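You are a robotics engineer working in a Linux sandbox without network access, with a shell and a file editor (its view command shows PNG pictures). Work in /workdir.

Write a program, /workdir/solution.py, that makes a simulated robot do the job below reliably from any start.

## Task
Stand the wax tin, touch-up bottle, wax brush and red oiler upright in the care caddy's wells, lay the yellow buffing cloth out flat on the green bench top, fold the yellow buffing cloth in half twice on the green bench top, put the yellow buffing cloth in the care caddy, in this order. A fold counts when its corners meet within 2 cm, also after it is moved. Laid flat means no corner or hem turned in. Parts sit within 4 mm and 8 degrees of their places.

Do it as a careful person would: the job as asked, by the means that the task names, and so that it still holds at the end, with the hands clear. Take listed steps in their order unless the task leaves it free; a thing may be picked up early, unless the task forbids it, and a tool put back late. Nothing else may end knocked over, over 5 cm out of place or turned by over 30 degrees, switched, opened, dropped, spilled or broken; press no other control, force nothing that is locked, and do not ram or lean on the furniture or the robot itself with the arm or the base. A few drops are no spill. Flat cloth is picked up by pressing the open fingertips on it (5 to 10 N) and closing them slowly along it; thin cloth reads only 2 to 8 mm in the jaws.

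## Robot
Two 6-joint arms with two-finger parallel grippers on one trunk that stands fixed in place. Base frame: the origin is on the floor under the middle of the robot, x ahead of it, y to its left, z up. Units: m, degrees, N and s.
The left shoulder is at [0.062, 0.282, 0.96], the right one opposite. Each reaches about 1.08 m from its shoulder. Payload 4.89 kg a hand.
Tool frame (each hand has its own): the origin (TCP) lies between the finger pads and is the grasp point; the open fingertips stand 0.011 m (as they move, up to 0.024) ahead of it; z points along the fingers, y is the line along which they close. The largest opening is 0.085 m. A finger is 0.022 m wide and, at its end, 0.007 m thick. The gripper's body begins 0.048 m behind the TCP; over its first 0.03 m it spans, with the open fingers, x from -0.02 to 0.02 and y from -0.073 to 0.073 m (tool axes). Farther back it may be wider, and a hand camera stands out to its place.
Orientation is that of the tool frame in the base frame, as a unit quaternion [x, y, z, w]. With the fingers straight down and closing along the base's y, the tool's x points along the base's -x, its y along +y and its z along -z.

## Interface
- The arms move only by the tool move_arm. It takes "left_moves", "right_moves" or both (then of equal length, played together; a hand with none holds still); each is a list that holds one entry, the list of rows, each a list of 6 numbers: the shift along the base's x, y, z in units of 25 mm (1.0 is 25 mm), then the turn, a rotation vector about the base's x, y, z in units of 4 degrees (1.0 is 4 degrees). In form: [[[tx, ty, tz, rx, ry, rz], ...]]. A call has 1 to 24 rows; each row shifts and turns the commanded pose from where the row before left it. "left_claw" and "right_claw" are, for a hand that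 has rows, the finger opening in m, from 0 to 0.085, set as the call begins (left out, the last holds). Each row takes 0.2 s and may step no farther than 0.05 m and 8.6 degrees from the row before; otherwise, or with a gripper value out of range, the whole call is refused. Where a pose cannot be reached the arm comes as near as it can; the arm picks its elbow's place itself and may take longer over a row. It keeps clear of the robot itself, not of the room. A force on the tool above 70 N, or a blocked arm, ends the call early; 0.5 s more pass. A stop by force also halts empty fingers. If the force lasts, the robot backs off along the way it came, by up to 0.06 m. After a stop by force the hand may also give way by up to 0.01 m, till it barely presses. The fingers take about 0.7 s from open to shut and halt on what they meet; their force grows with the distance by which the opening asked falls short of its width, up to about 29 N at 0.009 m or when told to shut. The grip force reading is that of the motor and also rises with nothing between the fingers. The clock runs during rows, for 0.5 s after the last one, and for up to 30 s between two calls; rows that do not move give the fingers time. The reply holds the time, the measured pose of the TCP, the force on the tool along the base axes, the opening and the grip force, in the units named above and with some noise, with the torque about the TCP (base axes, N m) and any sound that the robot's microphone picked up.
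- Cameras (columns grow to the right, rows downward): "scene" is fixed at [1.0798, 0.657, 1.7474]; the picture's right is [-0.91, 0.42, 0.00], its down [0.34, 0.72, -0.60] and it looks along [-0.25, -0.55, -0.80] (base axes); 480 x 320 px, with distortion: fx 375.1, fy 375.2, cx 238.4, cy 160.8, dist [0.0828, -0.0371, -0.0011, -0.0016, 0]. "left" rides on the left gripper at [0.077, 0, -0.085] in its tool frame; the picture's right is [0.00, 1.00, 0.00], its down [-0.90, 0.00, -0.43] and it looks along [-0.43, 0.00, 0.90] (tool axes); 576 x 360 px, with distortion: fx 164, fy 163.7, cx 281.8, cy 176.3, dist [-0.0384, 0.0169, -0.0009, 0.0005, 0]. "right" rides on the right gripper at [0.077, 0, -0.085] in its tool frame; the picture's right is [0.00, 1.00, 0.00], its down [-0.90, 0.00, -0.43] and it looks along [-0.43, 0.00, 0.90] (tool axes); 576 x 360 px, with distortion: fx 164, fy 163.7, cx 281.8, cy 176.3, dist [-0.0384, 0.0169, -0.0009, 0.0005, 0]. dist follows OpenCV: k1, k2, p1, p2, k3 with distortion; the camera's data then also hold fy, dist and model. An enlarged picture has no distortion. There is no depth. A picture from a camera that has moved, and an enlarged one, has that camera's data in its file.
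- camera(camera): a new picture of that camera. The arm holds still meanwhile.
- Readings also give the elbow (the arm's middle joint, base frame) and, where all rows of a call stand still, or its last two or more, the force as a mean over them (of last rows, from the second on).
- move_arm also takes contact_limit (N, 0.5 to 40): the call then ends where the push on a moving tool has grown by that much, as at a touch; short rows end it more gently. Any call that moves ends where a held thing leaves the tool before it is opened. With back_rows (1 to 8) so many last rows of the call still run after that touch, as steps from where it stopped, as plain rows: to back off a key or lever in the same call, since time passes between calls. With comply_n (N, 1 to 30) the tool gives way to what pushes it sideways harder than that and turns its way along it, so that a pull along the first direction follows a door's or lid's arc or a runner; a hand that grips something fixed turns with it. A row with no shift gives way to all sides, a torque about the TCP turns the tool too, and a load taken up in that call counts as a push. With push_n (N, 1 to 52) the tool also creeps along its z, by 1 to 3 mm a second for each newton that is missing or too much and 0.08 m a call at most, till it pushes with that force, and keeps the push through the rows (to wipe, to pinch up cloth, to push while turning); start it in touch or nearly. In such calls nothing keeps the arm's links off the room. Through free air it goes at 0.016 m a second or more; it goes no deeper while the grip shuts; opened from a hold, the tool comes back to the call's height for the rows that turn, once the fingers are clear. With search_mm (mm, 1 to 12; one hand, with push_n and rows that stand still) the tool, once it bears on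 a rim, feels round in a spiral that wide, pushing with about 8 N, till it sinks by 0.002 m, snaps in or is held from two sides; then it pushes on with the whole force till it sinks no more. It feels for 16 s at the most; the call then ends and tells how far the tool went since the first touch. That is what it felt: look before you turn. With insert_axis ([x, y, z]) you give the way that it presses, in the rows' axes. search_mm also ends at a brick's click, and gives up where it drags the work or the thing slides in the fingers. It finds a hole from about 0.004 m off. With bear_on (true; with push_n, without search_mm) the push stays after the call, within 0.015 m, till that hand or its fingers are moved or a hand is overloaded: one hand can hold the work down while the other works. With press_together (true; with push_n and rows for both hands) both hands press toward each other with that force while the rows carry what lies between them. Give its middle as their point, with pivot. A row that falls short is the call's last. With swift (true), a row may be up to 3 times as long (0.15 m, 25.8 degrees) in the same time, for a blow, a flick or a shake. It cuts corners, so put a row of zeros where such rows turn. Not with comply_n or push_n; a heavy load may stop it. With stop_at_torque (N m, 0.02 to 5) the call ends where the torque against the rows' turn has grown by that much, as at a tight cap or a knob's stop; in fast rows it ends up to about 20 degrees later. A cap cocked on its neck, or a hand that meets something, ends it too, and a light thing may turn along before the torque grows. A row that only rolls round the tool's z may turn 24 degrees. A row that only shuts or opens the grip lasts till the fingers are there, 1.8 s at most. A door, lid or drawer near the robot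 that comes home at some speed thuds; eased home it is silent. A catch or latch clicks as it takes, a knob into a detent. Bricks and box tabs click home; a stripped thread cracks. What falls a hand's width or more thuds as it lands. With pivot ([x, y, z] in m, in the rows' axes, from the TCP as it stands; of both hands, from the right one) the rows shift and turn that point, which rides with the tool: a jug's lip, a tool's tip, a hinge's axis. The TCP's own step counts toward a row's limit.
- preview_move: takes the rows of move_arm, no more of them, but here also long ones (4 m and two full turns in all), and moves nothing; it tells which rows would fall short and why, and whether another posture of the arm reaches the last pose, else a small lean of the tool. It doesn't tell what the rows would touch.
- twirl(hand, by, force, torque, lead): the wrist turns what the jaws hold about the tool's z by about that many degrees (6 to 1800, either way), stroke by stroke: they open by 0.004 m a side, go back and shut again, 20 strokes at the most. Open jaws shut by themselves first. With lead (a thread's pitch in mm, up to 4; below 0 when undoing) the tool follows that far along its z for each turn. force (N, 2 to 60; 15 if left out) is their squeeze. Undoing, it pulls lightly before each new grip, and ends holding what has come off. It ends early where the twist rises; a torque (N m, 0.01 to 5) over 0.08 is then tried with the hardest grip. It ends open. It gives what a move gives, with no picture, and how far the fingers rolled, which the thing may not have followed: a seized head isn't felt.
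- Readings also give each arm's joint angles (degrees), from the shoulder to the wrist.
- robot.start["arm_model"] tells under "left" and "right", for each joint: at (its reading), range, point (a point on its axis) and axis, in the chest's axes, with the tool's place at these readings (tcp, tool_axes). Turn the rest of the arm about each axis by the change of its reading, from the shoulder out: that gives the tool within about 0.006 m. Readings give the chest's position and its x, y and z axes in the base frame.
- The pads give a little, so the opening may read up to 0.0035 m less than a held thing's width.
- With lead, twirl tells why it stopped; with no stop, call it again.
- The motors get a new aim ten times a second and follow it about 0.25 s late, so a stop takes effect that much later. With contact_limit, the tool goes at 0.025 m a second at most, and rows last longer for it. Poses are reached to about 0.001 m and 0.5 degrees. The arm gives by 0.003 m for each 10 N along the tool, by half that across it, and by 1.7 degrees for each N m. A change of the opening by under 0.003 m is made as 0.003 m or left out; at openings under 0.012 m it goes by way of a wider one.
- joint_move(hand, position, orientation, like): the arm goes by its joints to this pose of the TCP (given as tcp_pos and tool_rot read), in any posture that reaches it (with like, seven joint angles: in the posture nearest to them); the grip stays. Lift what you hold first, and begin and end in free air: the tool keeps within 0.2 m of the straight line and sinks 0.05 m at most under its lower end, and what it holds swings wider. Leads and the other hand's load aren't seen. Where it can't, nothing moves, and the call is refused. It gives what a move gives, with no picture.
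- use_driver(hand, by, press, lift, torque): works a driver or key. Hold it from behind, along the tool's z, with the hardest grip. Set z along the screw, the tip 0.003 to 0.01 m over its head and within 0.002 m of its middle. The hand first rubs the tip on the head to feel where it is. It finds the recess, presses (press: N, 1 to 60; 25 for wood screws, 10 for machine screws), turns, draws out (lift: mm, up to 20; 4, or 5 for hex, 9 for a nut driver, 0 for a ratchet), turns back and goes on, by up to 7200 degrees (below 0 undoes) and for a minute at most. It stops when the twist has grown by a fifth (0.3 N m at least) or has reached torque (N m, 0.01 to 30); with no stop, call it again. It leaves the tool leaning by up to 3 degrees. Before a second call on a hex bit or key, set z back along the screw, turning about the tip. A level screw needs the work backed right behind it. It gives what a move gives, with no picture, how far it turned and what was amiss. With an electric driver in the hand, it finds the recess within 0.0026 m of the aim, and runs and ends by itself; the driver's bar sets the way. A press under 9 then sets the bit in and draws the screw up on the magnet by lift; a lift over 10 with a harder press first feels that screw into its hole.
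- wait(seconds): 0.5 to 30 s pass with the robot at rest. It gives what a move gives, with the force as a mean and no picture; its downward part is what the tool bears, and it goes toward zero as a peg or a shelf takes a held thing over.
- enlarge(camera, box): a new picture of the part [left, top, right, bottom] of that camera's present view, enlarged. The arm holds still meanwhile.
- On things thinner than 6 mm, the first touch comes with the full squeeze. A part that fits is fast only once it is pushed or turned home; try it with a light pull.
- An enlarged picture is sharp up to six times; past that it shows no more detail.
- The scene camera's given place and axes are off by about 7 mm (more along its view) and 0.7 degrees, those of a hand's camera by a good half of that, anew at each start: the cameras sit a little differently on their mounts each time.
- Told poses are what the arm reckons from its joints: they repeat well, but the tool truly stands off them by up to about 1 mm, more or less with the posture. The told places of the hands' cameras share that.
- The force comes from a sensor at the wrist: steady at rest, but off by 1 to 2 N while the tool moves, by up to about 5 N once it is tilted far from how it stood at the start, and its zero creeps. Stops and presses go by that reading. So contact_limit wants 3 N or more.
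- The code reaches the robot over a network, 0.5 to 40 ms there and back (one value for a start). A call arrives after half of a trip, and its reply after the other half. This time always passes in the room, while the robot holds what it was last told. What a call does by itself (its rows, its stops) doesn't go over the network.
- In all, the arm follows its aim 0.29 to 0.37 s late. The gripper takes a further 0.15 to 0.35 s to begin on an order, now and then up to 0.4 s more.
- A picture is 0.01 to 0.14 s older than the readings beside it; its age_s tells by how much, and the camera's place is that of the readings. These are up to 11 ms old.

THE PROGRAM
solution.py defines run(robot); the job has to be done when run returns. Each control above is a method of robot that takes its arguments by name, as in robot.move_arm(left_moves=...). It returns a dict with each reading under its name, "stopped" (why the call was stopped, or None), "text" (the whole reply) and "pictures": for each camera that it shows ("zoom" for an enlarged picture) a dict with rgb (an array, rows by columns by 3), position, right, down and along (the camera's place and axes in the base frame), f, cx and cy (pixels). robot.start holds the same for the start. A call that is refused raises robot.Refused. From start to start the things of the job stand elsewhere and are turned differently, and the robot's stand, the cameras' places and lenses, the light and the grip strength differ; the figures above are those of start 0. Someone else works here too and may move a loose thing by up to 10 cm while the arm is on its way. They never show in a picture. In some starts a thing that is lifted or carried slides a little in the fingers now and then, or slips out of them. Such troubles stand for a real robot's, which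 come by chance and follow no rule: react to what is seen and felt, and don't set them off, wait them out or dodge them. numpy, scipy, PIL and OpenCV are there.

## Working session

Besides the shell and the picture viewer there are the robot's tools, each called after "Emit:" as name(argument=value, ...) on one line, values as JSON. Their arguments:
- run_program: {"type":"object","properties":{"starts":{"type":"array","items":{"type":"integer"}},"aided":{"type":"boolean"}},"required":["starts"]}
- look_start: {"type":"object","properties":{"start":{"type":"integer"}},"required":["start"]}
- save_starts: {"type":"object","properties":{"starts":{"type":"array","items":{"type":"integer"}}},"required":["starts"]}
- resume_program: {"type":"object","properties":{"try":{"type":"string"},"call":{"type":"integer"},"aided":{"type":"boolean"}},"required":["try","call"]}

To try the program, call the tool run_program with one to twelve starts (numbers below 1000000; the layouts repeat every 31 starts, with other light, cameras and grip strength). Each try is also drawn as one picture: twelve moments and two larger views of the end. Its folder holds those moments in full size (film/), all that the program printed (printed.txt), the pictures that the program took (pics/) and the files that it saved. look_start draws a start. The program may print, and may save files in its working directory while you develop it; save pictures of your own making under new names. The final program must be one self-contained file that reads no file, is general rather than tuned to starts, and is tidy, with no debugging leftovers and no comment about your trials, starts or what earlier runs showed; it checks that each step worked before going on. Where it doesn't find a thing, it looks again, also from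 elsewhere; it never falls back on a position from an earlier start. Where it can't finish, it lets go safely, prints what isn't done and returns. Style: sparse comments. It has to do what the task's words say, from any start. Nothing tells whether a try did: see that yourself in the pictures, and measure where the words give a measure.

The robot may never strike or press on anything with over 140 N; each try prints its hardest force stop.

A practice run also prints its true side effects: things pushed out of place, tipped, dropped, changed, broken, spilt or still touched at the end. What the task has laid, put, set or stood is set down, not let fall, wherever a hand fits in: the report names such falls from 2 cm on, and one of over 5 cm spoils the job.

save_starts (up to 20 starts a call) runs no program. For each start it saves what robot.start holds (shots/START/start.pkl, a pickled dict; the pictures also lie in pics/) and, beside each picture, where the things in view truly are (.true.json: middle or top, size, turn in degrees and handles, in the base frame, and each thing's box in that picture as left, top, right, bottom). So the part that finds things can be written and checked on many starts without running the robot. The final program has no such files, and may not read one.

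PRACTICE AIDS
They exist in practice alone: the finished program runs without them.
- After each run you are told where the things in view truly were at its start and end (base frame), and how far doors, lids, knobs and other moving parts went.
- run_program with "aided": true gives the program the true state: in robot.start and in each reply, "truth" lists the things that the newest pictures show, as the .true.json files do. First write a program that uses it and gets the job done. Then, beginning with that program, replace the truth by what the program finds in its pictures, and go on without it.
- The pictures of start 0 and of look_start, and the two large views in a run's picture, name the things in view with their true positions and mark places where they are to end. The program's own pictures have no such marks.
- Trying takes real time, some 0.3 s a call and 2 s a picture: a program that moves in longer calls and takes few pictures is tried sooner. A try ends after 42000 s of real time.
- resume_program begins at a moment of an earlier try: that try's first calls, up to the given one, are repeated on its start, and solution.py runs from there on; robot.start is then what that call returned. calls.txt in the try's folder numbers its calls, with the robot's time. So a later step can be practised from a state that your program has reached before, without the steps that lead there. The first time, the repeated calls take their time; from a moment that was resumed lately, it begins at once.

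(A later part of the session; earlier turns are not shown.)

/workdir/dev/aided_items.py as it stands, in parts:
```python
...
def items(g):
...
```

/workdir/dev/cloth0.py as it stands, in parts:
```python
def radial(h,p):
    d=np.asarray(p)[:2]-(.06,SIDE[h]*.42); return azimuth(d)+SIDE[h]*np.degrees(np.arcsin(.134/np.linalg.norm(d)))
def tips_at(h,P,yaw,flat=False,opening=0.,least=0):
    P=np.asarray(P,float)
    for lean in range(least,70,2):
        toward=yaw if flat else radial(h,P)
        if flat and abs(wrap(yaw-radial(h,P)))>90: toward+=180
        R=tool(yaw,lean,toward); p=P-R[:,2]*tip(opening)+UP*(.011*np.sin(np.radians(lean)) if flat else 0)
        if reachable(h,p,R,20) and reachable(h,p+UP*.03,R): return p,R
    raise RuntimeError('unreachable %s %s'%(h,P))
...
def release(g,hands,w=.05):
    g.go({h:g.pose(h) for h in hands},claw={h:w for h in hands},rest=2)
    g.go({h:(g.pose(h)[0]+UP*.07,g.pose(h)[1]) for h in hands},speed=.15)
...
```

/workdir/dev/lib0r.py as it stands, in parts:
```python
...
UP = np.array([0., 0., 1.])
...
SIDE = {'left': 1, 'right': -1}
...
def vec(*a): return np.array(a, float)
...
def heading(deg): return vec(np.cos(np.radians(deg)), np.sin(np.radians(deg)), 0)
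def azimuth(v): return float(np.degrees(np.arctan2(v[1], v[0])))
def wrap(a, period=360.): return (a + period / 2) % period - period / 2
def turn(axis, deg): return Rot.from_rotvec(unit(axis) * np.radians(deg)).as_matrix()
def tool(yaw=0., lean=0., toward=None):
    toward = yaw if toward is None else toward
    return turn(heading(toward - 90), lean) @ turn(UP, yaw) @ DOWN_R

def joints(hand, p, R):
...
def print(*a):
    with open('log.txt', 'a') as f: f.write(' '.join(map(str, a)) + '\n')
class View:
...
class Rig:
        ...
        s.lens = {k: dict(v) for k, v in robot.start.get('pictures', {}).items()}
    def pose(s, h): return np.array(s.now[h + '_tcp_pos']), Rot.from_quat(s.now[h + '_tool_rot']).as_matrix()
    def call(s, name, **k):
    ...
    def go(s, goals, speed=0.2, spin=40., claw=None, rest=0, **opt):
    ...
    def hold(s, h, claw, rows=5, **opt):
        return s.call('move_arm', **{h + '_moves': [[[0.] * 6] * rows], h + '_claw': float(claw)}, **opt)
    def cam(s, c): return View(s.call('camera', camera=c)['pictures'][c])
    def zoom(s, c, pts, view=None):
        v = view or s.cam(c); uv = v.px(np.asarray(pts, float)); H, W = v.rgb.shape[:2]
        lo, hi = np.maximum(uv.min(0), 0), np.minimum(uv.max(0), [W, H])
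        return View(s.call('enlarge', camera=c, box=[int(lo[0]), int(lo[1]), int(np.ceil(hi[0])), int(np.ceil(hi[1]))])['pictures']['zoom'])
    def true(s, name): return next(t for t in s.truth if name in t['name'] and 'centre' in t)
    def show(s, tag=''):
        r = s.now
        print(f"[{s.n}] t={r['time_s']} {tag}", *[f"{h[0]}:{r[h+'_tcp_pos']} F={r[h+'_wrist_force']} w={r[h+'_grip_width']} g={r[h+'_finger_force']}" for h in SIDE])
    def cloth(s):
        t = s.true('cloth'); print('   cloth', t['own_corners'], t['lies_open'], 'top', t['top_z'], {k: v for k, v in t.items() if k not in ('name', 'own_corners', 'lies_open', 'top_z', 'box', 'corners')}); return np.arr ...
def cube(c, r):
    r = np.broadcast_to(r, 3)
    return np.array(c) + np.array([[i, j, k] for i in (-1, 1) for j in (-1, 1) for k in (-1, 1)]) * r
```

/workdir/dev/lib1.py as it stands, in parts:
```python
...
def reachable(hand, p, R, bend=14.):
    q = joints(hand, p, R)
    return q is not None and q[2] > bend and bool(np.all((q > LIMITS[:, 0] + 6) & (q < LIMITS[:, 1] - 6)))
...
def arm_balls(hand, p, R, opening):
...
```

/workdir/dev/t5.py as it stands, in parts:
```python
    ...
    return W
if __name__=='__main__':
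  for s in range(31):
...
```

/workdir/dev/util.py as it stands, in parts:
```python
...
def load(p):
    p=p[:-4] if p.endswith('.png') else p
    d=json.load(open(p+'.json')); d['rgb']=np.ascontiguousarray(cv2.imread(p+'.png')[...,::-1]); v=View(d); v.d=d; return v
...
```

View /workdir/dev/m.png

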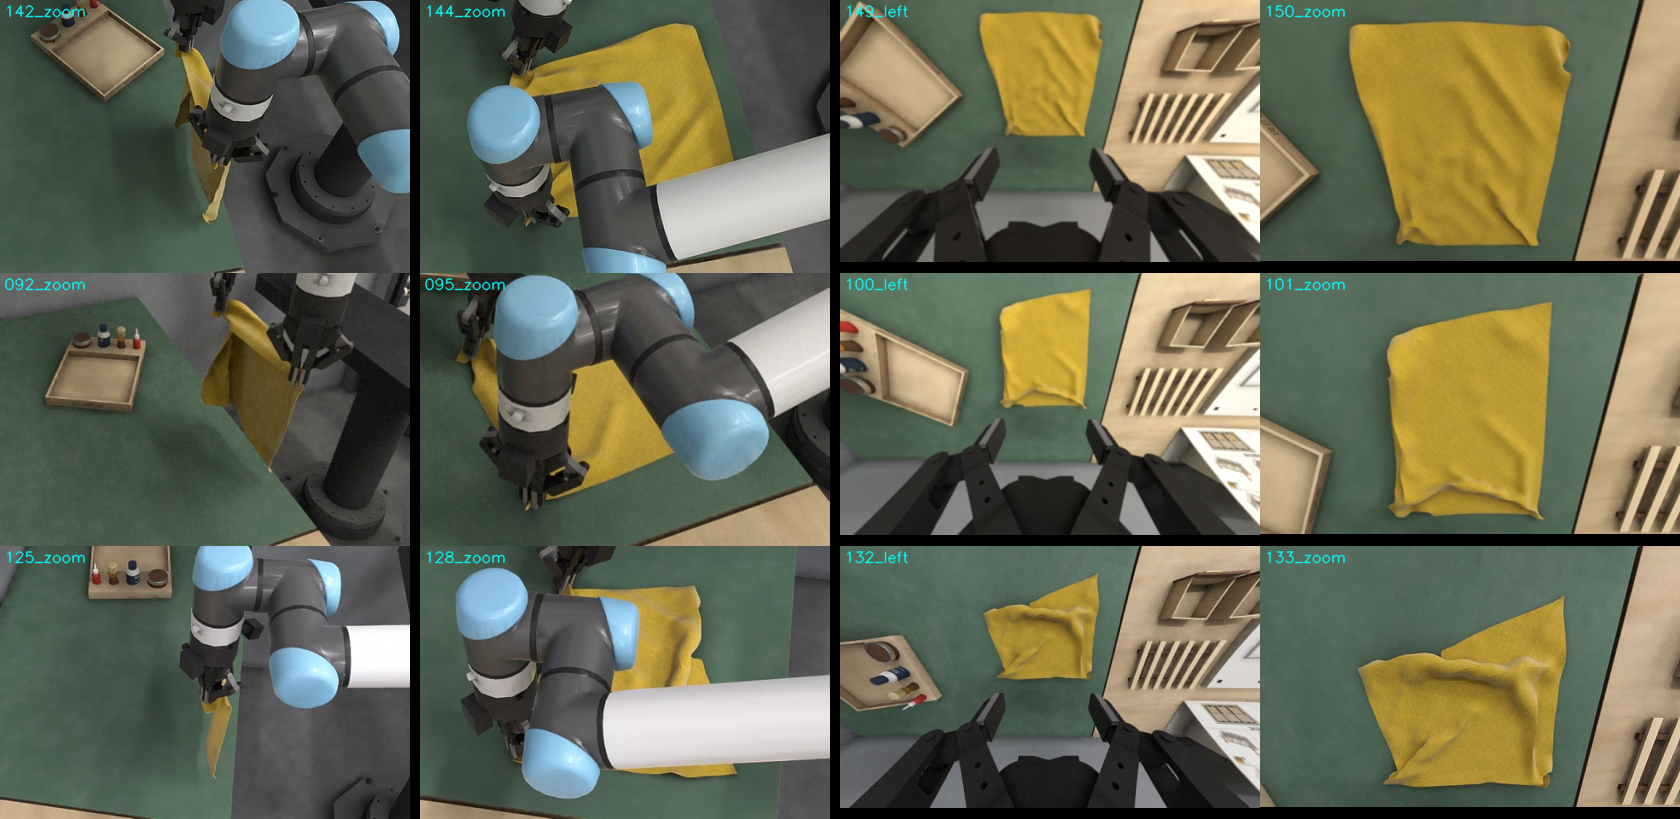

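```bash
cd /workdir && python3 - <<'E'
import cv2,numpy as np
a=cv2.imread('runs/008_start3/pics/142_zoom.png');b=cv2.imread('runs/008_start3/pics/150_zoom.png');c=cv2.imread('runs/008_start6/pics/101_zoom.png');d=cv2.imread('runs/008_start22/pics/133_zoom.png')
print(a.shape,b.shape)
def crop(im,cx,cy,r):
    H,W=im.shape[:2]; x,y=int(cx*W),int(cy*H); r=int(r*W)
    im=cv2.copyMakeBorder(im,r,r,r,r,0); return cv2.resize(im[y:y+2*r,x:x+2*r],(400,400),interpolation=cv2.INTER_CUBIC)
cv2.imwrite('dev/m.png',np.vstack([np.hstack([crop(a,.51,.74,.08),crop(b,.71,.2,.1),crop(b,.37,.85,.08),crop(b,.65,.85,.08)]),np.hstack([crop(c,.35,.85,.08),crop(c,.65,.85,.08),crop(d,.33,.85,.08),crop(d,.68,.85,.08)])]))
E
```

```text
(320, 480, 3) (358, 576, 3)
```

View /workdir/dev/m.png

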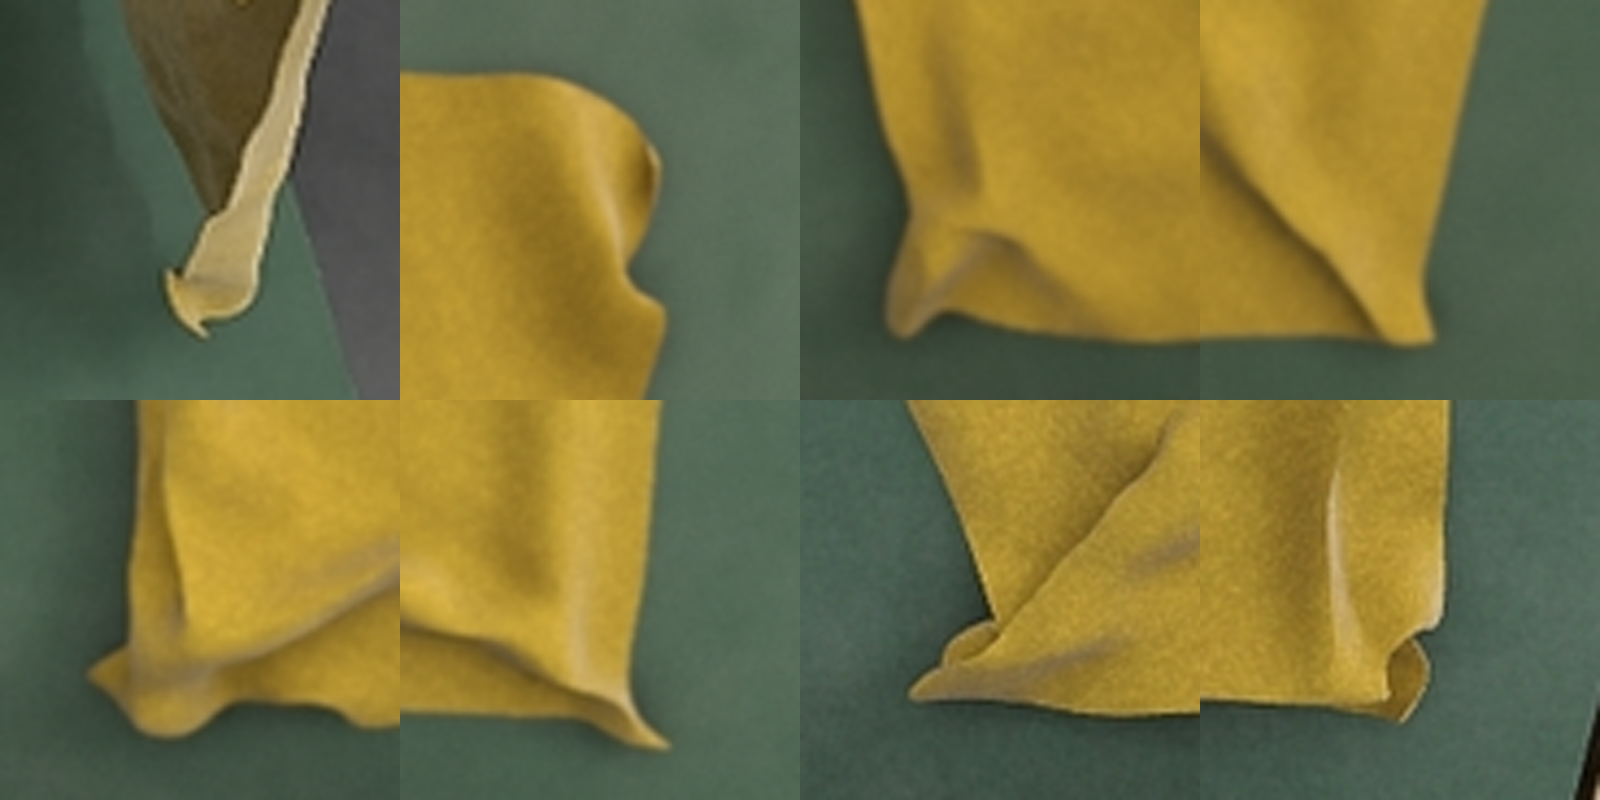

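```bash
cd /workdir && cat > dev/air0.py <<'E'

def split(h,p,R):
    z=R[:,2]; lean=np.degrees(np.arccos(np.clip(-z[2],-1,1))); toward=azimuth(z)
    yaw=azimuth((turn(heading(toward-90),-lean)@R)[:,1])-90; r=radial(h,p)
    return r+wrap(yaw-r), lean*heading(toward)
def join(yaw,tilt): return tool(yaw,np.linalg.norm(tilt),azimuth(tilt))
def sweep(g,h,legs,n=4):
    P0=g.pose(h)[0]+g.pose(h)[1][:,2]*.016; y0,t0=split(h,*g.pose(h)); out=[]
    for P,yaw,lean,toward in legs:
        t=lean*heading(toward)
        for k in np.arange(1,n+1)/n:
            R=join(y0+(yaw-y0)*k,t0+(t-t0)*k); p=P0+(P-P0)*k-R[:,2]*.016
            if not reachable(h,p,R,8): print('   ?? unreachable',h,p.round(3),round(y0+(yaw-y0)*k),joints(h,p,R))
            out.append((p,R))
        P0,y0,t0=P,yaw,t
    return out
def fly(g,legs,n=4,**k):
    k.setdefault('speed',.24); k.setdefault('spin',42)
    return g.go({h:sweep(g,h,l,n) for h,l in legs.items()},**k)
def pad(g,h): return g.pose(h)[0]+g.pose(h)[1][:,2]*.016
def gap(a,b):
    A,B=arm_balls('left',*a,.04),arm_balls('right',*b,.04)
    return (np.linalg.norm(A[:,None,:3]-B[:,:3],axis=2)-A[:,3:4]-B[:,3]).min()
E
cat > dev/t7.py <<'E'
for f in ['lib0','lib1','cloth0','air0']: exec(open(f'dev/{f}.py').read())
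def P(P,yaw,lean,tw): R=tool(yaw,lean,tw); return np.array(P)-R[:,2]*.016,R
X,Y=.76,.2
for h,a in [('left',((X,Y,1.2),-10,50,-10)),('left',((X,Y,1.35),-10,60,-10)),('right',((X,Y,.92),35,90,35)),('right',((X,Y,.88),35,80,35)),('right',((X,Y,1.3),35+168,90,35)),('right',((X,Y,1.3),35-168,90,35)),('right',((X,Y,1.3),-30-168,90,-30)),('right',((X,Y,1.3),90-168,90,90)),('left',((X,Y,1.0),-10,90,-10)),('left',((X,Y,1.0),-60,90,-60)),('left',((X,Y,1.0),50,90,50)),('left',((X,Y+.14,1.05),-90,0,0)),('right',((X,Y-.14,1.05),90,0,0))]:
    p,R=P(*a); q=joints(h,p,R); b=arm_balls(h,p,R,.04) if q is not None else None
    print(h,a,None if q is None else (q.round(),reachable(h,p,R),(b[b[:,0]+b[:,3]>.6][:,2]-b[b[:,0]+b[:,3]>.6][:,3]).min().round(3)))
print(gap(P((X,Y,1.15),-10,50,-10),P((X,Y,.92),35,90,35)))
print(gap(P((X,Y,1.0),-10,90,-10),P((X,Y,1.3),35-168,90,35)),gap(P((X,Y,1.0),30,90,30),P((X,Y,1.3),35-168,90,35)))
print(gap(P((X,Y+.15,1.1),-10,50,-10),P((X,Y,1.1),35-90,90,35)))
E
python3 dev/t7.py
```

```text
left ((0.76, 0.2, 1.2), -10, 50, -10) (array([  6.,  10.,  93., 153.,  87.,  -3.]), True, np.float64(1.188))
left ((0.76, 0.2, 1.35), -10, 60, -10) (array([  6.,   7.,  81., 148.,  86.,  -2.]), True, np.float64(1.314))
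right ((0.76, 0.2, 0.92), 35, 90, 35) (array([ 33.,  70.,  67., 227.,  88.,   0.]), True, np.float64(0.772))
right ((0.76, 0.2, 0.88), 35, 80, 35) (array([ 33.,  68.,  71., 219.,  88.,  -0.]), True, np.float64(0.778))
right ((0.76, 0.2, 1.3), 203, 90, 35) (array([  33.,   42.,   60.,  191.,   88., -168.]), True, np.float64(1.152))
right ((0.76, 0.2, 1.3), -133, 90, 35) (array([ 33.,  42.,  60., 191.,  88., 168.]), True, np.float64(1.152))
right ((0.76, 0.2, 1.3), -198, 90, -30) None
right ((0.76, 0.2, 1.3), -78, 90, 90) (array([ 18.,  67.,  12., 169.,  18., 168.]), np.False_, np.float64(1.11))
left ((0.76, 0.2, 1.0), -10, 90, -10) (array([  5.,  45., 111., 246.,  85.,   0.]), True, np.float64(0.897))
left ((0.76, 0.2, 1.0), -60, 90, -60) (array([-14.,  52.,  94., 236.,  16.,  -0.]), True, np.float64(0.852))
left ((0.76, 0.2, 1.0), 50, 90, 50) (array([ 27.,  62.,  71., 222., 167.,   0.]), False, np.float64(0.852))
left ((0.76, 0.34, 1.05), -90, 0, 0) (array([ -4.,  28.,  66.,  94.,  90., -94.]), True, np.float64(1.044))
right ((0.76, 0.06, 1.05), 90, 0, 0) (array([ 25.,  62.,   5.,  68.,  90., -65.]), np.False_, np.float64(1.044))
0.17367476387065842
0.1751832256544718 0.10286404435243555
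0.09294694400483841
```

```bash
cd /workdir && cat > dev/e6.py <<'E'
def corners(g):
    g.cam('scene'); return g.cloth()
def air(g,h,c,az,lean=90,bite=.016,w=.05):
    z=tool(az,lean)[:,2]
    fly(g,{h:[(c-z*.11,az,lean,az)]},claw={h:w})
    g.zoom(h,cube(c,.07)); C=corners(g); k=np.argmin(np.linalg.norm(C-c,axis=1)); return C[k],z
def run(robot):
    g=Rig(robot); sv=View(robot.start['pictures']['scene'])
    T0=time.time()
    W=items(g); print('ITEMS DONE real',time.time()-T0, g.n)
    t=g.true('cloth'); m=np.array(t['centre']); g.cloth()
    b=next(t for t in g.truth if 'bench' in t['name'])['top']; X0=b[0]-.315; Y1=b[1]+.51
    X,Y=X0+.16,Y1-.24
    p,R=tips_at('left',vec(m[0],m[1],.755),90,opening=.06); l=np.degrees(np.arccos(-R[2,2])); tw=radial('left',m)
    fly(g,{'left':[(vec(m[0]-.02,m[1],.9),-90,l,tw),(vec(m[0],m[1],.8),-90,l,tw)]},claw={'left':.06})
    g.go({'left':(g.pose('left')[0]-UP*.04,g.pose('left')[1])},contact_limit=4)
    g.hold('left',0,3); g.show('heap')
    fly(g,{'left':[(pad(g,'left')+UP*.12,-90,l+10,tw),(vec(X,Y,1.25),-10,50,-10)],'right':[(vec(.55,-.15,1.0),35,45,35),(vec(X-.2,Y-.16,.95),35,90,35)]},rest=3)
    g.cam('right'); C=corners(g); c=C[np.argmin(C[:,2])]; L=1.25-c[2]
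    fly(g,{'left':[(vec(X,Y,.92+L),-10,50,-10)]},rest=3); C=corners(g); iA=np.argmin(C[:,2])
    c,z=air(g,'right',C[iA],35)
    fly(g,{'right':[(c+UP*.014+z*.0,35,90,35)]},1,speed=.1); g.hold('right',0,2); g.show('A'); g.cam('right')
    fly(g,{'right':[(vec(X,Y-.03,1.0),35-60,90,35),(vec(X,Y-.05,1.1),35-120,90,35)],'left':[(vec(X,Y+.08,.92+L),-10,50,-10),(vec(X,Y+.13,1.15),-10,50,-10)]})
    g.hold('left',.06,4)
    fly(g,{'right':[(vec(X,Y-.03,1.2),35-168,90,35),(vec(X,Y,1.3),35-168,90,35)],'left':[(vec(X-.12,Y+.2,1.2),-10,60,-10),(vec(X-.2,Y+.06,1.02),-15,90,-15)]},rest=3)
    g.cam('left'); C=corners(g); A=pad(g,'right'); print('   drop',A[2]-C[:,2].min())
    adj=[(iA+1)%4,(iA+3)%4]
    for k in adj: print('   adj',k,'r %.3f az %d dz %.3f'%(np.hypot(*(C[k]-A)[:2]),azimuth(C[k]-A),(C[k]-A)[2]))
    for tw in (5,65):
        fly(g,{'right':[(vec(X,Y,1.3),tw-168,90,tw)]},rest=2); g.cam('left')
    k=min(adj,key=lambda k:abs(wrap(azimuth(C[k]-A)-170))); off=wrap(170-azimuth(C[k]-A)); tw=35+np.clip(off,-30,30)
    fly(g,{'right':[(vec(X,Y,1.3),tw-168,90,tw)]},rest=3); C=corners(g)
    az=float(np.clip(wrap(azimuth(A-C[k])),-50,30)); print('   take',k,az)
    c,z=air(g,'left',C[k],az)
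    fly(g,{'left':[(c+UP*.008+z*.018,az,90,az)]},1,speed=.1); g.cam('left'); g.hold('left',0,2); g.show('B'); g.cam('left')
    if g.now['left_grip_width']<.0008: return
    fly(g,{'left':[(vec(X-.04,Y+.08,1.05),-40,50,-20),(vec(X0+.06,Y+.11,1.07),-90,10,0)],'right':[(vec(X-.04,Y-.06,1.2),tw-168,80,tw),(vec(X0+.06,Y-.11,1.07),-110,45,60)]})
    g.go({h:(g.pose(h)[0]+vec(0,SIDE[h]*.05,0),g.pose(h)[1]) for h in SIDE},contact_limit=3.5)
    D=np.linalg.norm(pad(g,'left')-pad(g,'right'))-.004; g.show('stretch %.3f'%D)
    g.zoom('scene',cube(vec(X0+.06,Y,.92),[.05,.2,.18]),sv); g.cloth()
    st=[(X0+.02,1.06,10,45),(X0+.16,.94,15,45),(X0+.34,.765,20,45)]
    fly(g,{'left':[(vec(x,Y+D/2,z),-90,a,0) for x,z,a,b in st],'right':[(vec(x,Y-D/2,z),-110,b,60) for x,z,a,b in st]},speed=.16)
    g.cloth(); release(g,list(SIDE),.03)
    fly(g,{'left':[(vec(X0+.22,Y,1.0),0,10,0)],'right':[(vec(X0+.1,Y-.35,1.0),0,0,0)]},claw={'left':.085})
    g.zoom('left',cube(vec(X0+.18,Y,.74),[.2,.2,.0])); print('FLAT?',g.n); g.cloth()
    print('real',time.time()-T0)
E
cat dev/lib0r.py dev/lib1.py dev/aided_items.py dev/cloth0.py dev/air0.py dev/e6.py > solution.py && python3 -c "import solution"
```

```text
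(no output)
```

Emit:
run_program(starts=[0,3,6,20,22], aided=true)

```text
start 0: the program crashed; ended at 90 s after 51 calls; force stops 0; side effects: none; picture: runs/009_start0/film.png
truly, at the start (base frame, m): care caddy middle [0.886, -0.219, 0.753], turned 78.0 degrees; small wax tin middle [0.764, -0.012, 0.76], turned 125.0 degrees; touch-up bottle middle [0.763, 0.406, 0.783], turned -152.0 degrees; wax brush middle [0.685, 0.385, 0.782], turned -161.0 degrees; red oiler middle [0.689, 0.136, 0.782], turned -166.0 degrees; yellow buffing cloth middle [0.849, 0.241, 0.761], its own corners [[0.796, 0.24, 0.741], [0.845, 0.138, 0.742], [0.79, 0.226, 0.768], [0.847, 0.356, 0.741]], 17% lying open; green bench top top [0.92, -0.025, 0.74], turned -90.0 degrees; care caddy top [0.923, -0.227, 0.746], turned 78.0 degrees; model drawer middle [0.704, 0.645, 0.765], turned -93.0 degrees
truly, at the end (base frame, m): care caddy middle [0.886, -0.219, 0.753], turned 78.0 degrees; small wax tin middle [0.763, -0.269, 0.766], turned 125.0 degrees; touch-up bottle middle [0.776, -0.203, 0.789], turned -152.0 degrees; wax brush middle [0.788, -0.152, 0.788], turned 68.0 degrees; red oiler middle [0.797, -0.108, 0.788], turned -166.0 degrees; yellow buffing cloth middle [0.849, 0.241, 0.761], its own corners [[0.796, 0.24, 0.741], [0.845, 0.138, 0.742], [0.79, 0.226, 0.768], [0.847, 0.356, 0.741]], 17% lying open; green bench top top [0.92, -0.025, 0.74], turned -90.0 degrees; care caddy top [0.923, -0.227, 0.746], turned 78.0 degrees; model drawer middle [0.704, 0.645, 0.765], turned -93.0 degrees; model drawer middle [0.704, 0.775, 0.765], turned -88.0 degrees
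solution.py:365: RuntimeWarning: invalid value encountered in arccos
  p,R=tips_at('left',vec(m[0],m[1],.755),90,opening=.06); l=np.degrees(np.arccos(-R[2,2])); tw=radial('left',m)
  r = _umath_linalg.det(a, signature=signature)
Traceback (most recent call last):
  File "solution.py", line 366, in run
    fly(g,{'left':[(vec(m[0]-.02,m[1],.9),-90,l,tw),(vec(m[0],m[1],.8),-90,l,tw)]},claw={'left':.06})
    ~~~^^^^^^^^^^^^^^^^^^^^^^^^^^^^^^^^^^^^^^^^^^^^^^^^^^^^^^^^^^^^^^^^^^^^^^^^^^^^^^^^^^^^^^^^^^^^^^
  File "solution.py", line 347, in fly
    return g.go({h:sweep(g,h,l,n) for h,l in legs.items()},**k)
           ~~~~^^^^^^^^^^^^^^^^^^^^^^^^^^^^^^^^^^^^^^^^^^^^^^^^
  File "solution.py", line 79, in go
    legs[h] = np.asarray(p1) - p0, np.degrees(Rot.from_matrix(R1 @ R0.T).as_rotvec())
                                              ~~~~~~~~~~~~~~~^^^^^^^^^^^
  File "scipy/spatial/transform/_rotation.pyx", line 1159, in scipy.spatial.transform._rotation.Rotation.from_matrix
numpy.linalg.LinAlgError: SVD did not converge

start 3: the program crashed; ended at 72 s after 40 calls; force stops 0; side effects: none; picture: runs/009_start3/film.png
truly, at the start (base frame, m): care caddy middle [0.815, -0.25, 0.753], turned -145.0 degrees; small wax tin middle [0.67, 0.159, 0.76], turned -170.0 degrees; touch-up bottle middle [0.708, 0.278, 0.783], turned 1.0 degrees; wax brush middle [0.761, 0.132, 0.782], turned 140.0 degrees; red oiler middle [0.625, -0.032, 0.782], turned -84.0 degrees; yellow buffing cloth middle [0.904, 0.194, 0.765], its own corners [[0.852, 0.199, 0.741], [0.899, 0.082, 0.743], [0.844, 0.18, 0.766], [0.879, 0.253, 0.741]], 16% lying open; green bench top top [0.92, -0.125, 0.74], turned -90.0 degrees; care caddy top [0.793, -0.219, 0.746], turned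 -145.0 degrees; model drawer middle [0.704, 0.545, 0.765], turned -93.0 degrees
truly, at the end (base frame, m): care caddy middle [0.815, -0.25, 0.753], turned -145.0 degrees; small wax tin middle [0.94, -0.297, 0.766], turned -170.0 degrees; touch-up bottle middle [0.884, -0.335, 0.789], turned -19.0 degrees; wax brush middle [0.841, -0.365, 0.788], turned 139.0 degrees; red oiler middle [0.804, -0.392, 0.788], turned -84.0 degrees; yellow buffing cloth middle [0.904, 0.194, 0.765], its own corners [[0.852, 0.199, 0.741], [0.899, 0.082, 0.743], [0.844, 0.18, 0.766], [0.879, 0.253, 0.741]], 16% lying open; green bench top top [0.92, -0.125, 0.74], turned -90.0 degrees; care caddy top [0.793, -0.219, 0.746], turned -145.0 degrees; model drawer middle [0.704, 0.545, 0.765], turned -93.0 degrees; model drawer middle [0.704, 0.675, 0.765], turned -88.0 degrees
solution.py:365: RuntimeWarning: invalid value encountered in arccos
  p,R=tips_at('left',vec(m[0],m[1],.755),90,opening=.06); l=np.degrees(np.arccos(-R[2,2])); tw=radial('left',m)
  r = _umath_linalg.det(a, signature=signature)
Traceback (most recent call last):
  File "solution.py", line 366, in run
    fly(g,{'left':[(vec(m[0]-.02,m[1],.9),-90,l,tw),(vec(m[0],m[1],.8),-90,l,tw)]},claw={'left':.06})
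    ~~~^^^^^^^^^^^^^^^^^^^^^^^^^^^^^^^^^^^^^^^^^^^^^^^^^^^^^^^^^^^^^^^^^^^^^^^^^^^^^^^^^^^^^^^^^^^^^^
  File "solution.py", line 347, in fly
    return g.go({h:sweep(g,h,l,n) for h,l in legs.items()},**k)
           ~~~~^^^^^^^^^^^^^^^^^^^^^^^^^^^^^^^^^^^^^^^^^^^^^^^^
  File "solution.py", line 79, in go
    legs[h] = np.asarray(p1) - p0, np.degrees(Rot.from_matrix(R1 @ R0.T).as_rotvec())
                                              ~~~~~~~~~~~~~~~^^^^^^^^^^^
  File "scipy/spatial/transform/_rotation.pyx", line 1159, in scipy.spatial.transform._rotation.Rotation.from_matrix
numpy.linalg.LinAlgError: SVD did not converge

start 6: the program crashed; ended at 68 s after 40 calls; force stops 0; side effects: none; picture: runs/009_start6/film.png
truly, at the start (base frame, m): care caddy middle [0.856, -0.24, 0.753], turned 152.0 degrees; small wax tin middle [0.75, 0.026, 0.76], turned -52.0 degrees; touch-up bottle middle [0.649, -0.04, 0.783], turned 78.0 degrees; wax brush middle [0.717, 0.256, 0.782], turned 127.0 degrees; red oiler middle [0.712, 0.106, 0.782], turned -29.0 degrees; yellow buffing cloth middle [0.918, 0.22, 0.761], its own corners [[0.855, 0.235, 0.741], [0.872, 0.13, 0.741], [0.864, 0.193, 0.782], [0.98, 0.361, 0.741]], 18% lying open; green bench top top [0.92, -0.125, 0.74], turned -90.0 degrees; care caddy top [0.873, -0.206, 0.746], turned 152.0 degrees; model drawer middle [0.704, 0.545, 0.765], turned -93.0 degrees
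truly, at the end (base frame, m): care caddy middle [0.856, -0.24, 0.753], turned 152.0 degrees; small wax tin middle [0.87, -0.372, 0.766], turned -53.0 degrees; touch-up bottle middle [0.811, -0.341, 0.789], turned 79.0 degrees; wax brush middle [0.765, -0.317, 0.788], turned 86.0 degrees; red oiler middle [0.725, -0.294, 0.788], turned -29.0 degrees; yellow buffing cloth middle [0.918, 0.22, 0.761], its own corners [[0.855, 0.235, 0.741], [0.872, 0.13, 0.741], [0.864, 0.193, 0.782], [0.98, 0.361, 0.741]], 18% lying open; green bench top top [0.92, -0.125, 0.74], turned -90.0 degrees; care caddy top [0.873, -0.206, 0.746], turned 152.0 degrees; model drawer middle [0.704, 0.545, 0.765], turned -93.0 degrees; model drawer middle [0.704, 0.675, 0.765], turned -88.0 degrees
solution.py:365: RuntimeWarning: invalid value encountered in arccos
  p,R=tips_at('left',vec(m[0],m[1],.755),90,opening=.06); l=np.degrees(np.arccos(-R[2,2])); tw=radial('left',m)
  r = _umath_linalg.det(a, signature=signature)
Traceback (most recent call last):
  File "solution.py", line 366, in run
    fly(g,{'left':[(vec(m[0]-.02,m[1],.9),-90,l,tw),(vec(m[0],m[1],.8),-90,l,tw)]},claw={'left':.06})
    ~~~^^^^^^^^^^^^^^^^^^^^^^^^^^^^^^^^^^^^^^^^^^^^^^^^^^^^^^^^^^^^^^^^^^^^^^^^^^^^^^^^^^^^^^^^^^^^^^
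  File "solution.py", line 347, in fly
    return g.go({h:sweep(g,h,l,n) for h,l in legs.items()},**k)
           ~~~~^^^^^^^^^^^^^^^^^^^^^^^^^^^^^^^^^^^^^^^^^^^^^^^^
  File "solution.py", line 79, in go
    legs[h] = np.asarray(p1) - p0, np.degrees(Rot.from_matrix(R1 @ R0.T).as_rotvec())
                                              ~~~~~~~~~~~~~~~^^^^^^^^^^^
  File "scipy/spatial/transform/_rotation.pyx", line 1159, in scipy.spatial.transform._rotation.Rotation.from_matrix
numpy.linalg.LinAlgError: SVD did not converge

start 20: the program crashed; ended at 91 s after 41 calls; force stops 0; side effects: none; picture: runs/009_start20/film.png
truly, at the start (base frame, m): care caddy middle [0.916, -0.217, 0.753], turned 143.0 degrees; small wax tin middle [0.741, 0.021, 0.76], turned 6.0 degrees; touch-up bottle middle [0.685, 0.181, 0.783], turned 95.0 degrees; wax brush middle [0.779, 0.101, 0.782], turned -126.0 degrees; red oiler middle [0.678, 0.296, 0.782], turned 26.0 degrees; yellow buffing cloth middle [0.826, 0.278, 0.764], its own corners [[0.756, 0.277, 0.741], [0.798, 0.184, 0.741], [0.761, 0.255, 0.766], [0.907, 0.399, 0.742]], 17% lying open; green bench top top [0.92, -0.075, 0.74], turned -90.0 degrees; care caddy top [0.939, -0.186, 0.746], turned 143.0 degrees
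truly, at the end (base frame, m): care caddy middle [0.911, -0.216, 0.753], turned 143.0 degrees; small wax tin middle [0.904, -0.347, 0.766], turned 4.0 degrees; touch-up bottle middle [0.852, -0.307, 0.789], turned 95.0 degrees; wax brush middle [0.809, -0.275, 0.788], turned -148.0 degrees; red oiler middle [0.772, -0.246, 0.788], turned -34.0 degrees; yellow buffing cloth middle [0.826, 0.278, 0.764], its own corners [[0.756, 0.277, 0.741], [0.798, 0.184, 0.741], [0.761, 0.255, 0.766], [0.907, 0.399, 0.742]], 17% lying open; green bench top top [0.92, -0.075, 0.74], turned -90.0 degrees; care caddy top [0.934, -0.186, 0.746], turned 143.0 degrees; model drawer middle [0.704, 0.595, 0.765], turned -93.0 degrees; model drawer middle [0.704, 0.725, 0.765], turned -88.0 degrees
solution.py:365: RuntimeWarning: invalid value encountered in arccos
  p,R=tips_at('left',vec(m[0],m[1],.755),90,opening=.06); l=np.degrees(np.arccos(-R[2,2])); tw=radial('left',m)
  r = _umath_linalg.det(a, signature=signature)
Traceback (most recent call last):
  File "solution.py", line 366, in run
    fly(g,{'left':[(vec(m[0]-.02,m[1],.9),-90,l,tw),(vec(m[0],m[1],.8),-90,l,tw)]},claw={'left':.06})
    ~~~^^^^^^^^^^^^^^^^^^^^^^^^^^^^^^^^^^^^^^^^^^^^^^^^^^^^^^^^^^^^^^^^^^^^^^^^^^^^^^^^^^^^^^^^^^^^^^
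  File "solution.py", line 347, in fly
    return g.go({h:sweep(g,h,l,n) for h,l in legs.items()},**k)
           ~~~~^^^^^^^^^^^^^^^^^^^^^^^^^^^^^^^^^^^^^^^^^^^^^^^^
  File "solution.py", line 79, in go
    legs[h] = np.asarray(p1) - p0, np.degrees(Rot.from_matrix(R1 @ R0.T).as_rotvec())
                                              ~~~~~~~~~~~~~~~^^^^^^^^^^^
  File "scipy/spatial/transform/_rotation.pyx", line 1159, in scipy.spatial.transform._rotation.Rotation.from_matrix
numpy.linalg.LinAlgError: SVD did not converge

start 22: the program crashed; ended at 65 s after 40 calls; force stops 0; side effects: none; picture: runs/009_start22/film.png
truly, at the start (base frame, m): care caddy middle [0.93, -0.376, 0.753], turned 9.0 degrees; small wax tin middle [0.853, -0.122, 0.76], turned -27.0 degrees; touch-up bottle middle [0.657, -0.01, 0.783], turned -74.0 degrees; wax brush middle [0.786, -0.008, 0.782], turned -133.0 degrees; red oiler middle [0.798, 0.095, 0.782], turned 92.0 degrees; yellow buffing cloth middle [0.879, 0.166, 0.761], its own corners [[0.815, 0.143, 0.741], [0.896, 0.077, 0.741], [0.837, 0.112, 0.781], [0.906, 0.279, 0.741]], 19% lying open; green bench top top [0.92, -0.125, 0.74], turned -90.0 degrees; care caddy top [0.937, -0.413, 0.746], turned 9.0 degrees
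truly, at the end (base frame, m): care caddy middle [0.93, -0.376, 0.753], turned 9.0 degrees; small wax tin middle [0.839, -0.279, 0.766], turned -27.0 degrees; touch-up bottle middle [0.906, -0.269, 0.789], turned -73.0 degrees; wax brush middle [0.957, -0.261, 0.788], turned -143.0 degrees; red oiler middle [1.003, -0.253, 0.788], turned 92.0 degrees; yellow buffing cloth middle [0.879, 0.166, 0.761], its own corners [[0.815, 0.143, 0.741], [0.896, 0.077, 0.741], [0.837, 0.112, 0.781], [0.906, 0.279, 0.741]], 19% lying open; green bench top top [0.92, -0.125, 0.74], turned -90.0 degrees; care caddy top [0.937, -0.413, 0.746], turned 9.0 degrees; model drawer middle [0.704, 0.546, 0.765], turned -93.0 degrees; model drawer middle [0.704, 0.675, 0.765], turned -88.0 degrees
solution.py:365: RuntimeWarning: invalid value encountered in arccos
  p,R=tips_at('left',vec(m[0],m[1],.755),90,opening=.06); l=np.degrees(np.arccos(-R[2,2])); tw=radial('left',m)
  r = _umath_linalg.det(a, signature=signature)
Traceback (most recent call last):
  File "solution.py", line 366, in run
    fly(g,{'left':[(vec(m[0]-.02,m[1],.9),-90,l,tw),(vec(m[0],m[1],.8),-90,l,tw)]},claw={'left':.06})
    ~~~^^^^^^^^^^^^^^^^^^^^^^^^^^^^^^^^^^^^^^^^^^^^^^^^^^^^^^^^^^^^^^^^^^^^^^^^^^^^^^^^^^^^^^^^^^^^^^
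  File "solution.py", line 347, in fly
    return g.go({h:sweep(g,h,l,n) for h,l in legs.items()},**k)
           ~~~~^^^^^^^^^^^^^^^^^^^^^^^^^^^^^^^^^^^^^^^^^^^^^^^^
  File "solution.py", line 79, in go
    legs[h] = np.asarray(p1) - p0, np.degrees(Rot.from_matrix(R1 @ R0.T).as_rotvec())
                                              ~~~~~~~~~~~~~~~^^^^^^^^^^^
  File "scipy/spatial/transform/_rotation.pyx", line 1159, in scipy.spatial.transform._rotation.Rotation.from_matrix
numpy.linalg.LinAlgError: SVD did not converge
```

```bash
cd /workdir && cat > dev/mock.py <<'E'
import sys,pickle,json,runpy,os,numpy as np
from scipy.spatial.transform import Rotation as Rot
L={}; exec(open('/workdir/dev/lib0.py').read(),L); exec(open('/workdir/dev/lib1.py').read(),L)
class Refused(Exception): pass
class Mock:
    Refused=Refused
    def __init__(s,n):
        s.start=pickle.load(open(f'/workdir/shots/{n}/start.pkl','rb')); T={}
        for c in ['scene','left','right']:
            for t in json.load(open(f'/workdir/shots/{n}/pics/000_{c}.true.json'))['things']: T[(t['name'],'top' in t)]=t
        s.truth=list(T.values()); s.start['truth']=s.truth; s.t=0
        s.P={h:[np.array(s.start[h+'_tcp_pos']),Rot.from_quat(s.start[h+'_tool_rot']).as_matrix(),.085] for h in ('left','right')}
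    def reply(s,text='',stopped=None):
        r=dict(s.start); r.pop('pictures'); r.update(text=text,stopped=stopped,time_s=round(s.t,1),pictures={})
        for h,(p,R,w) in s.P.items():
            q=L['joints'](h,p,R)
            r.update({h+'_tcp_pos':p.round(4).tolist(),h+'_tool_rot':Rot.from_matrix(R).as_quat().tolist(),h+'_grip_width':w,h+'_mean force':[0,0,0]})
        return r
    def move_arm(s,**k):
        hs=[h for h in s.P if h+'_moves' in k]; n=len(k[hs[0]+'_moves'][0]); assert 1<=n<=24 and all(len(k[h+'_moves'][0])==n for h in hs)
        for h in hs:
            a=np.array(k[h+'_moves'][0]); assert np.isfinite(a).all(); f=3 if k.get('swift') else 1
            if np.linalg.norm(a[:,:3],axis=1).max()>2*f or np.linalg.norm(a[:,3:],axis=1).max()>2.15*f: raise Refused('row too long')
            if h+'_claw' in k: assert 0<=k[h+'_claw']<=.085; s.P[h][2]=max(k[h+'_claw'],.002 if not hasattr(s,'wide') else s.wide)
        s.t+=.5
        for i in range(n):
            s.t+=.2
            for h in hs:
                a=np.array(k[h+'_moves'][0][i]); p=s.P[h][0]+a[:3]*.025; R=Rot.from_rotvec(np.radians(a[3:]*4)).as_matrix()@s.P[h][1]
                q=L['joints'](h,p,R)
                if q is None or (q<L['LIMITS'][:,0]).any() or (q>L['LIMITS'][:,1]).any():
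                    print('MOCK out of reach',h,p.round(3),R[:,2].round(2),q,'t',round(s.t,1)); return s.reply('out of reach')
                if (p+R[:,2]*L['tip'](s.P[h][2]))[2]<.7405 and a[2]<0:
                    if 'contact_limit' not in k: print('MOCK hit bench',h,p.round(3))
                    return s.reply('touch','touch')
                s.P[h][:2]=p,R
            A,B=[L['arm_balls'](h,*s.P[h]) for h in ('left','right')]
            d=(np.linalg.norm(A[:,None,:3]-B[:,:3],axis=2)-A[:,3:4]-B[:,3]).min()
            if d<.01 and i%4==0: print('MOCK arms close %.3f'%d,s.P['left'][0].round(2),s.P['right'][0].round(2))
        return s.reply()
    def camera(s,camera):
        d=dict(s.start['pictures'][camera])
        if camera!='scene':
            p,R,_=s.P[camera]; d.update(position=p+R@[.077,0,-.085],right=R[:,1],down=R@[-.903,0,-.43],along=R@[-.43,0,.903])
        return dict(text='',stopped=None,pictures={camera:d},truth=s.truth)
    def enlarge(s,camera,box):
        r=s.camera(camera); r['pictures']={'zoom':r['pictures'][camera]}; return r
    def wait(s,seconds): s.t+=seconds; return s.reply()
if __name__=='__main__':
    os.makedirs('/tmp/mock',exist_ok=True); os.chdir('/tmp/mock'); open('log.txt','w')
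    G=runpy.run_path('/workdir/solution.py'); m=Mock(int(sys.argv[1]))
    if len(sys.argv)>2: exec(sys.argv[2],G['run'].__globals__,{'m':m})
    G['run'](m); print('sim',m.t)
E
cat > dev/guard.py <<'E'

_run=run
def run(robot):
    try: _run(robot)
    except Exception:
        import traceback; print('CRASH',traceback.format_exc())
E
sed -i 's/np.arccos(-R\[2,2\])/np.arccos(min(1,-R[2,2]))/' dev/e6.py
cat dev/lib0r.py dev/lib1.py dev/aided_items.py dev/cloth0.py dev/air0.py dev/e6.py dev/guard.py > solution.py
python3 dev/mock.py 3 "globals()['items']=lambda g:g.go({'left':PARK['left']})"; grep -v cloth /tmp/mock/log.txt | cut -c1-200 | head -30
```

```text
MOCK out of reach right [0.749 0.143 1.3  ] [ 1.    0.1  -0.03] [ 39.30923016  44.47412981  53.78681029 186.36261076 123.81155704
 176.98738727] t 32.2
MOCK out of reach right [0.749 0.143 1.3  ] [ 0.99  0.09 -0.08] [ 39.42849573  43.42003076  53.59285053 181.15699642 124.36449283
 177.83843667] t 32.9
MOCK out of reach right [0.749 0.143 1.3  ] [ 1.    0.1  -0.03] [ 39.30923016  44.47412981  53.78681029 186.36261076 123.81155704
 176.98738727] t 33.6
MOCK out of reach right [0.749 0.143 1.3  ] [ 0.99  0.09 -0.08] [ 39.42849573  43.42003076  53.59285053 181.15699642 124.36449283
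 177.83843667] t 34.3
MOCK out of reach right [0.748 0.142 1.298] [ 1.    0.09 -0.03] [ 39.32856101  44.33938538  54.33050497 186.72138155 124.025806
 176.89396768] t 40.7
MOCK out of reach right [0.748 0.142 1.298] [ 0.99  0.07 -0.08] [ 39.61497391  43.6065836   53.64354737 181.42901838 125.33684042
 177.73799222] t 41.4
MOCK out of reach right [0.715 0.062 1.232] [ 0.98  0.   -0.22] [ 36.92086076  32.48817535  77.07243751 184.16817403 125.84381462
 177.65727413] t 44.5
MOCK out of reach right [0.715 0.062 1.231] [ 0.97 -0.05 -0.25] [ 37.61238845  32.61038056  75.13865537 178.68411667 128.80595956
 178.63573007] t 45.2
MOCK hit bench left [0.884 0.32  0.751]
MOCK out of reach right [0.75  0.057 1.266] [ 0.97 -0.02 -0.23] [ 34.92399093  33.96817065  68.60679114 176.00967174 124.73536873
 177.24542285] t 49.2
MOCK out of reach right [0.749 0.048 1.256] [ 0.93 -0.22 -0.28] [  37.31832875   37.09612463   62.50067505  164.6451631   138.07646905
 -178.23733722] t 50.1
sim 50.10000000000007
   ! move_arm 
ITEMS DONE real 0.0052793025970458984 1
   ! move_arm 
   ! move_arm 
   ! move_arm 
[4] t=8.8 heap l:[0.904, 0.194, 0.776] F=[0.0, 0.0, 0.0] w=0.002 g=0.0 r:[0.6196, -0.2203, 1.0388] F=[0.0, 0.0, 0.0] w=0.085 g=0.1
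   ! move_arm 
   ! camera 
   ! camera 
   ! move_arm 
   ! camera 
   ! move_arm 
   ! camera 
   ! enlarge 
   ! camera 
   ! move_arm 
   ! move_arm 
[15] t=20.5 A l:[0.753, 0.1472, 1.4393] F=[0.0, 0.0, 0.0] w=0.002 g=0.0 r:[0.8389, 0.1898, 0.755] F=[0.0, 0.0, 0.0] w=0.002 g=0.1
   ! camera 
   ! move_arm 
   ! move_arm 
   ! move_arm 
   ! camera 
   ! camera 
   drop 0.558999999999975
   adj 1 r 0.148 az -25 dz -0.557
   adj 3 r 0.157 az 43 dz -0.559
   ! move_arm 
   ! camera 
   ! move_arm out of reach
```

```bash
cd /workdir && sed -i 's/-168/-150/g; s/(vec(X0+.06,Y-.11,1.07),-110,45,60)/(vec(X0+.06,Y-.11,1.07),-100,45,50)/; s/-110,b,60/-100,b,50/' dev/e6.py
sed -i "s/r.update(text=text,stopped/r.update(text=text or 'time_s',stopped/; s/dict(text='',stopped=None/dict(text='time_s',stopped=None/" dev/mock.py
cat dev/lib0r.py dev/lib1.py dev/aided_items.py dev/cloth0.py dev/air0.py dev/e6.py dev/guard.py > solution.py
python3 dev/mock.py 3 "globals()['items']=lambda g:g.go({'left':PARK['left']}); globals()['corners']=lambda g: (lambda A:np.array([A,A+vec(-.04,0,-.28),A+vec(0,0,-.4),A+vec(.04,0,-.28)])[[0,1,2,3] if g.now['left_grip_width']<.01 else [2,1,0,3]])(pad(g,'left' if g.now['left_grip_width']<.01 else 'right'))"; grep -v cloth /tmp/mock/log.txt | cut -c1-200 | head -30
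```

```text
sim 54.20000000000018
ITEMS DONE real 0.0054132938385009766 1
[4] t=8.8 heap l:[0.904, 0.194, 0.776] F=[0.0, 0.0, 0.0] w=0.002 g=0.0 r:[0.6196, -0.2203, 1.0388] F=[0.0, 0.0, 0.0] w=0.085 g=0.1
[12] t=19.7 A l:[0.753, 0.1472, 1.3303] F=[0.0, 0.0, 0.0] w=0.002 g=0.0 r:[0.7519, 0.1359, 0.934] F=[0.0, 0.0, 0.0] w=0.002 g=0.1
   drop 0.4
   adj 3 r 0.040 az 0 dz -0.280
   adj 1 r 0.040 az 180 dz -0.280
   take 1 0.16517599040133746
[28] t=39.2 B l:[0.727, 0.145, 1.028] F=[0.0, 0.0, 0.0] w=0.002 g=0.0 r:[0.7505, 0.1382, 1.3] F=[0.0, 0.0, 0.0] w=0.002 g=0.1
[31] t=43.8 stretch 0.316 l:[0.6623, 0.305, 1.0858] F=[0.0, 0.0, 0.0] w=0.002 g=0.0 r:[0.6577, -0.0237, 1.0813] F=[0.0, 0.0, 0.0] w=0.002 g=0.1
FLAT? 38
real 0.12705612182617188
```

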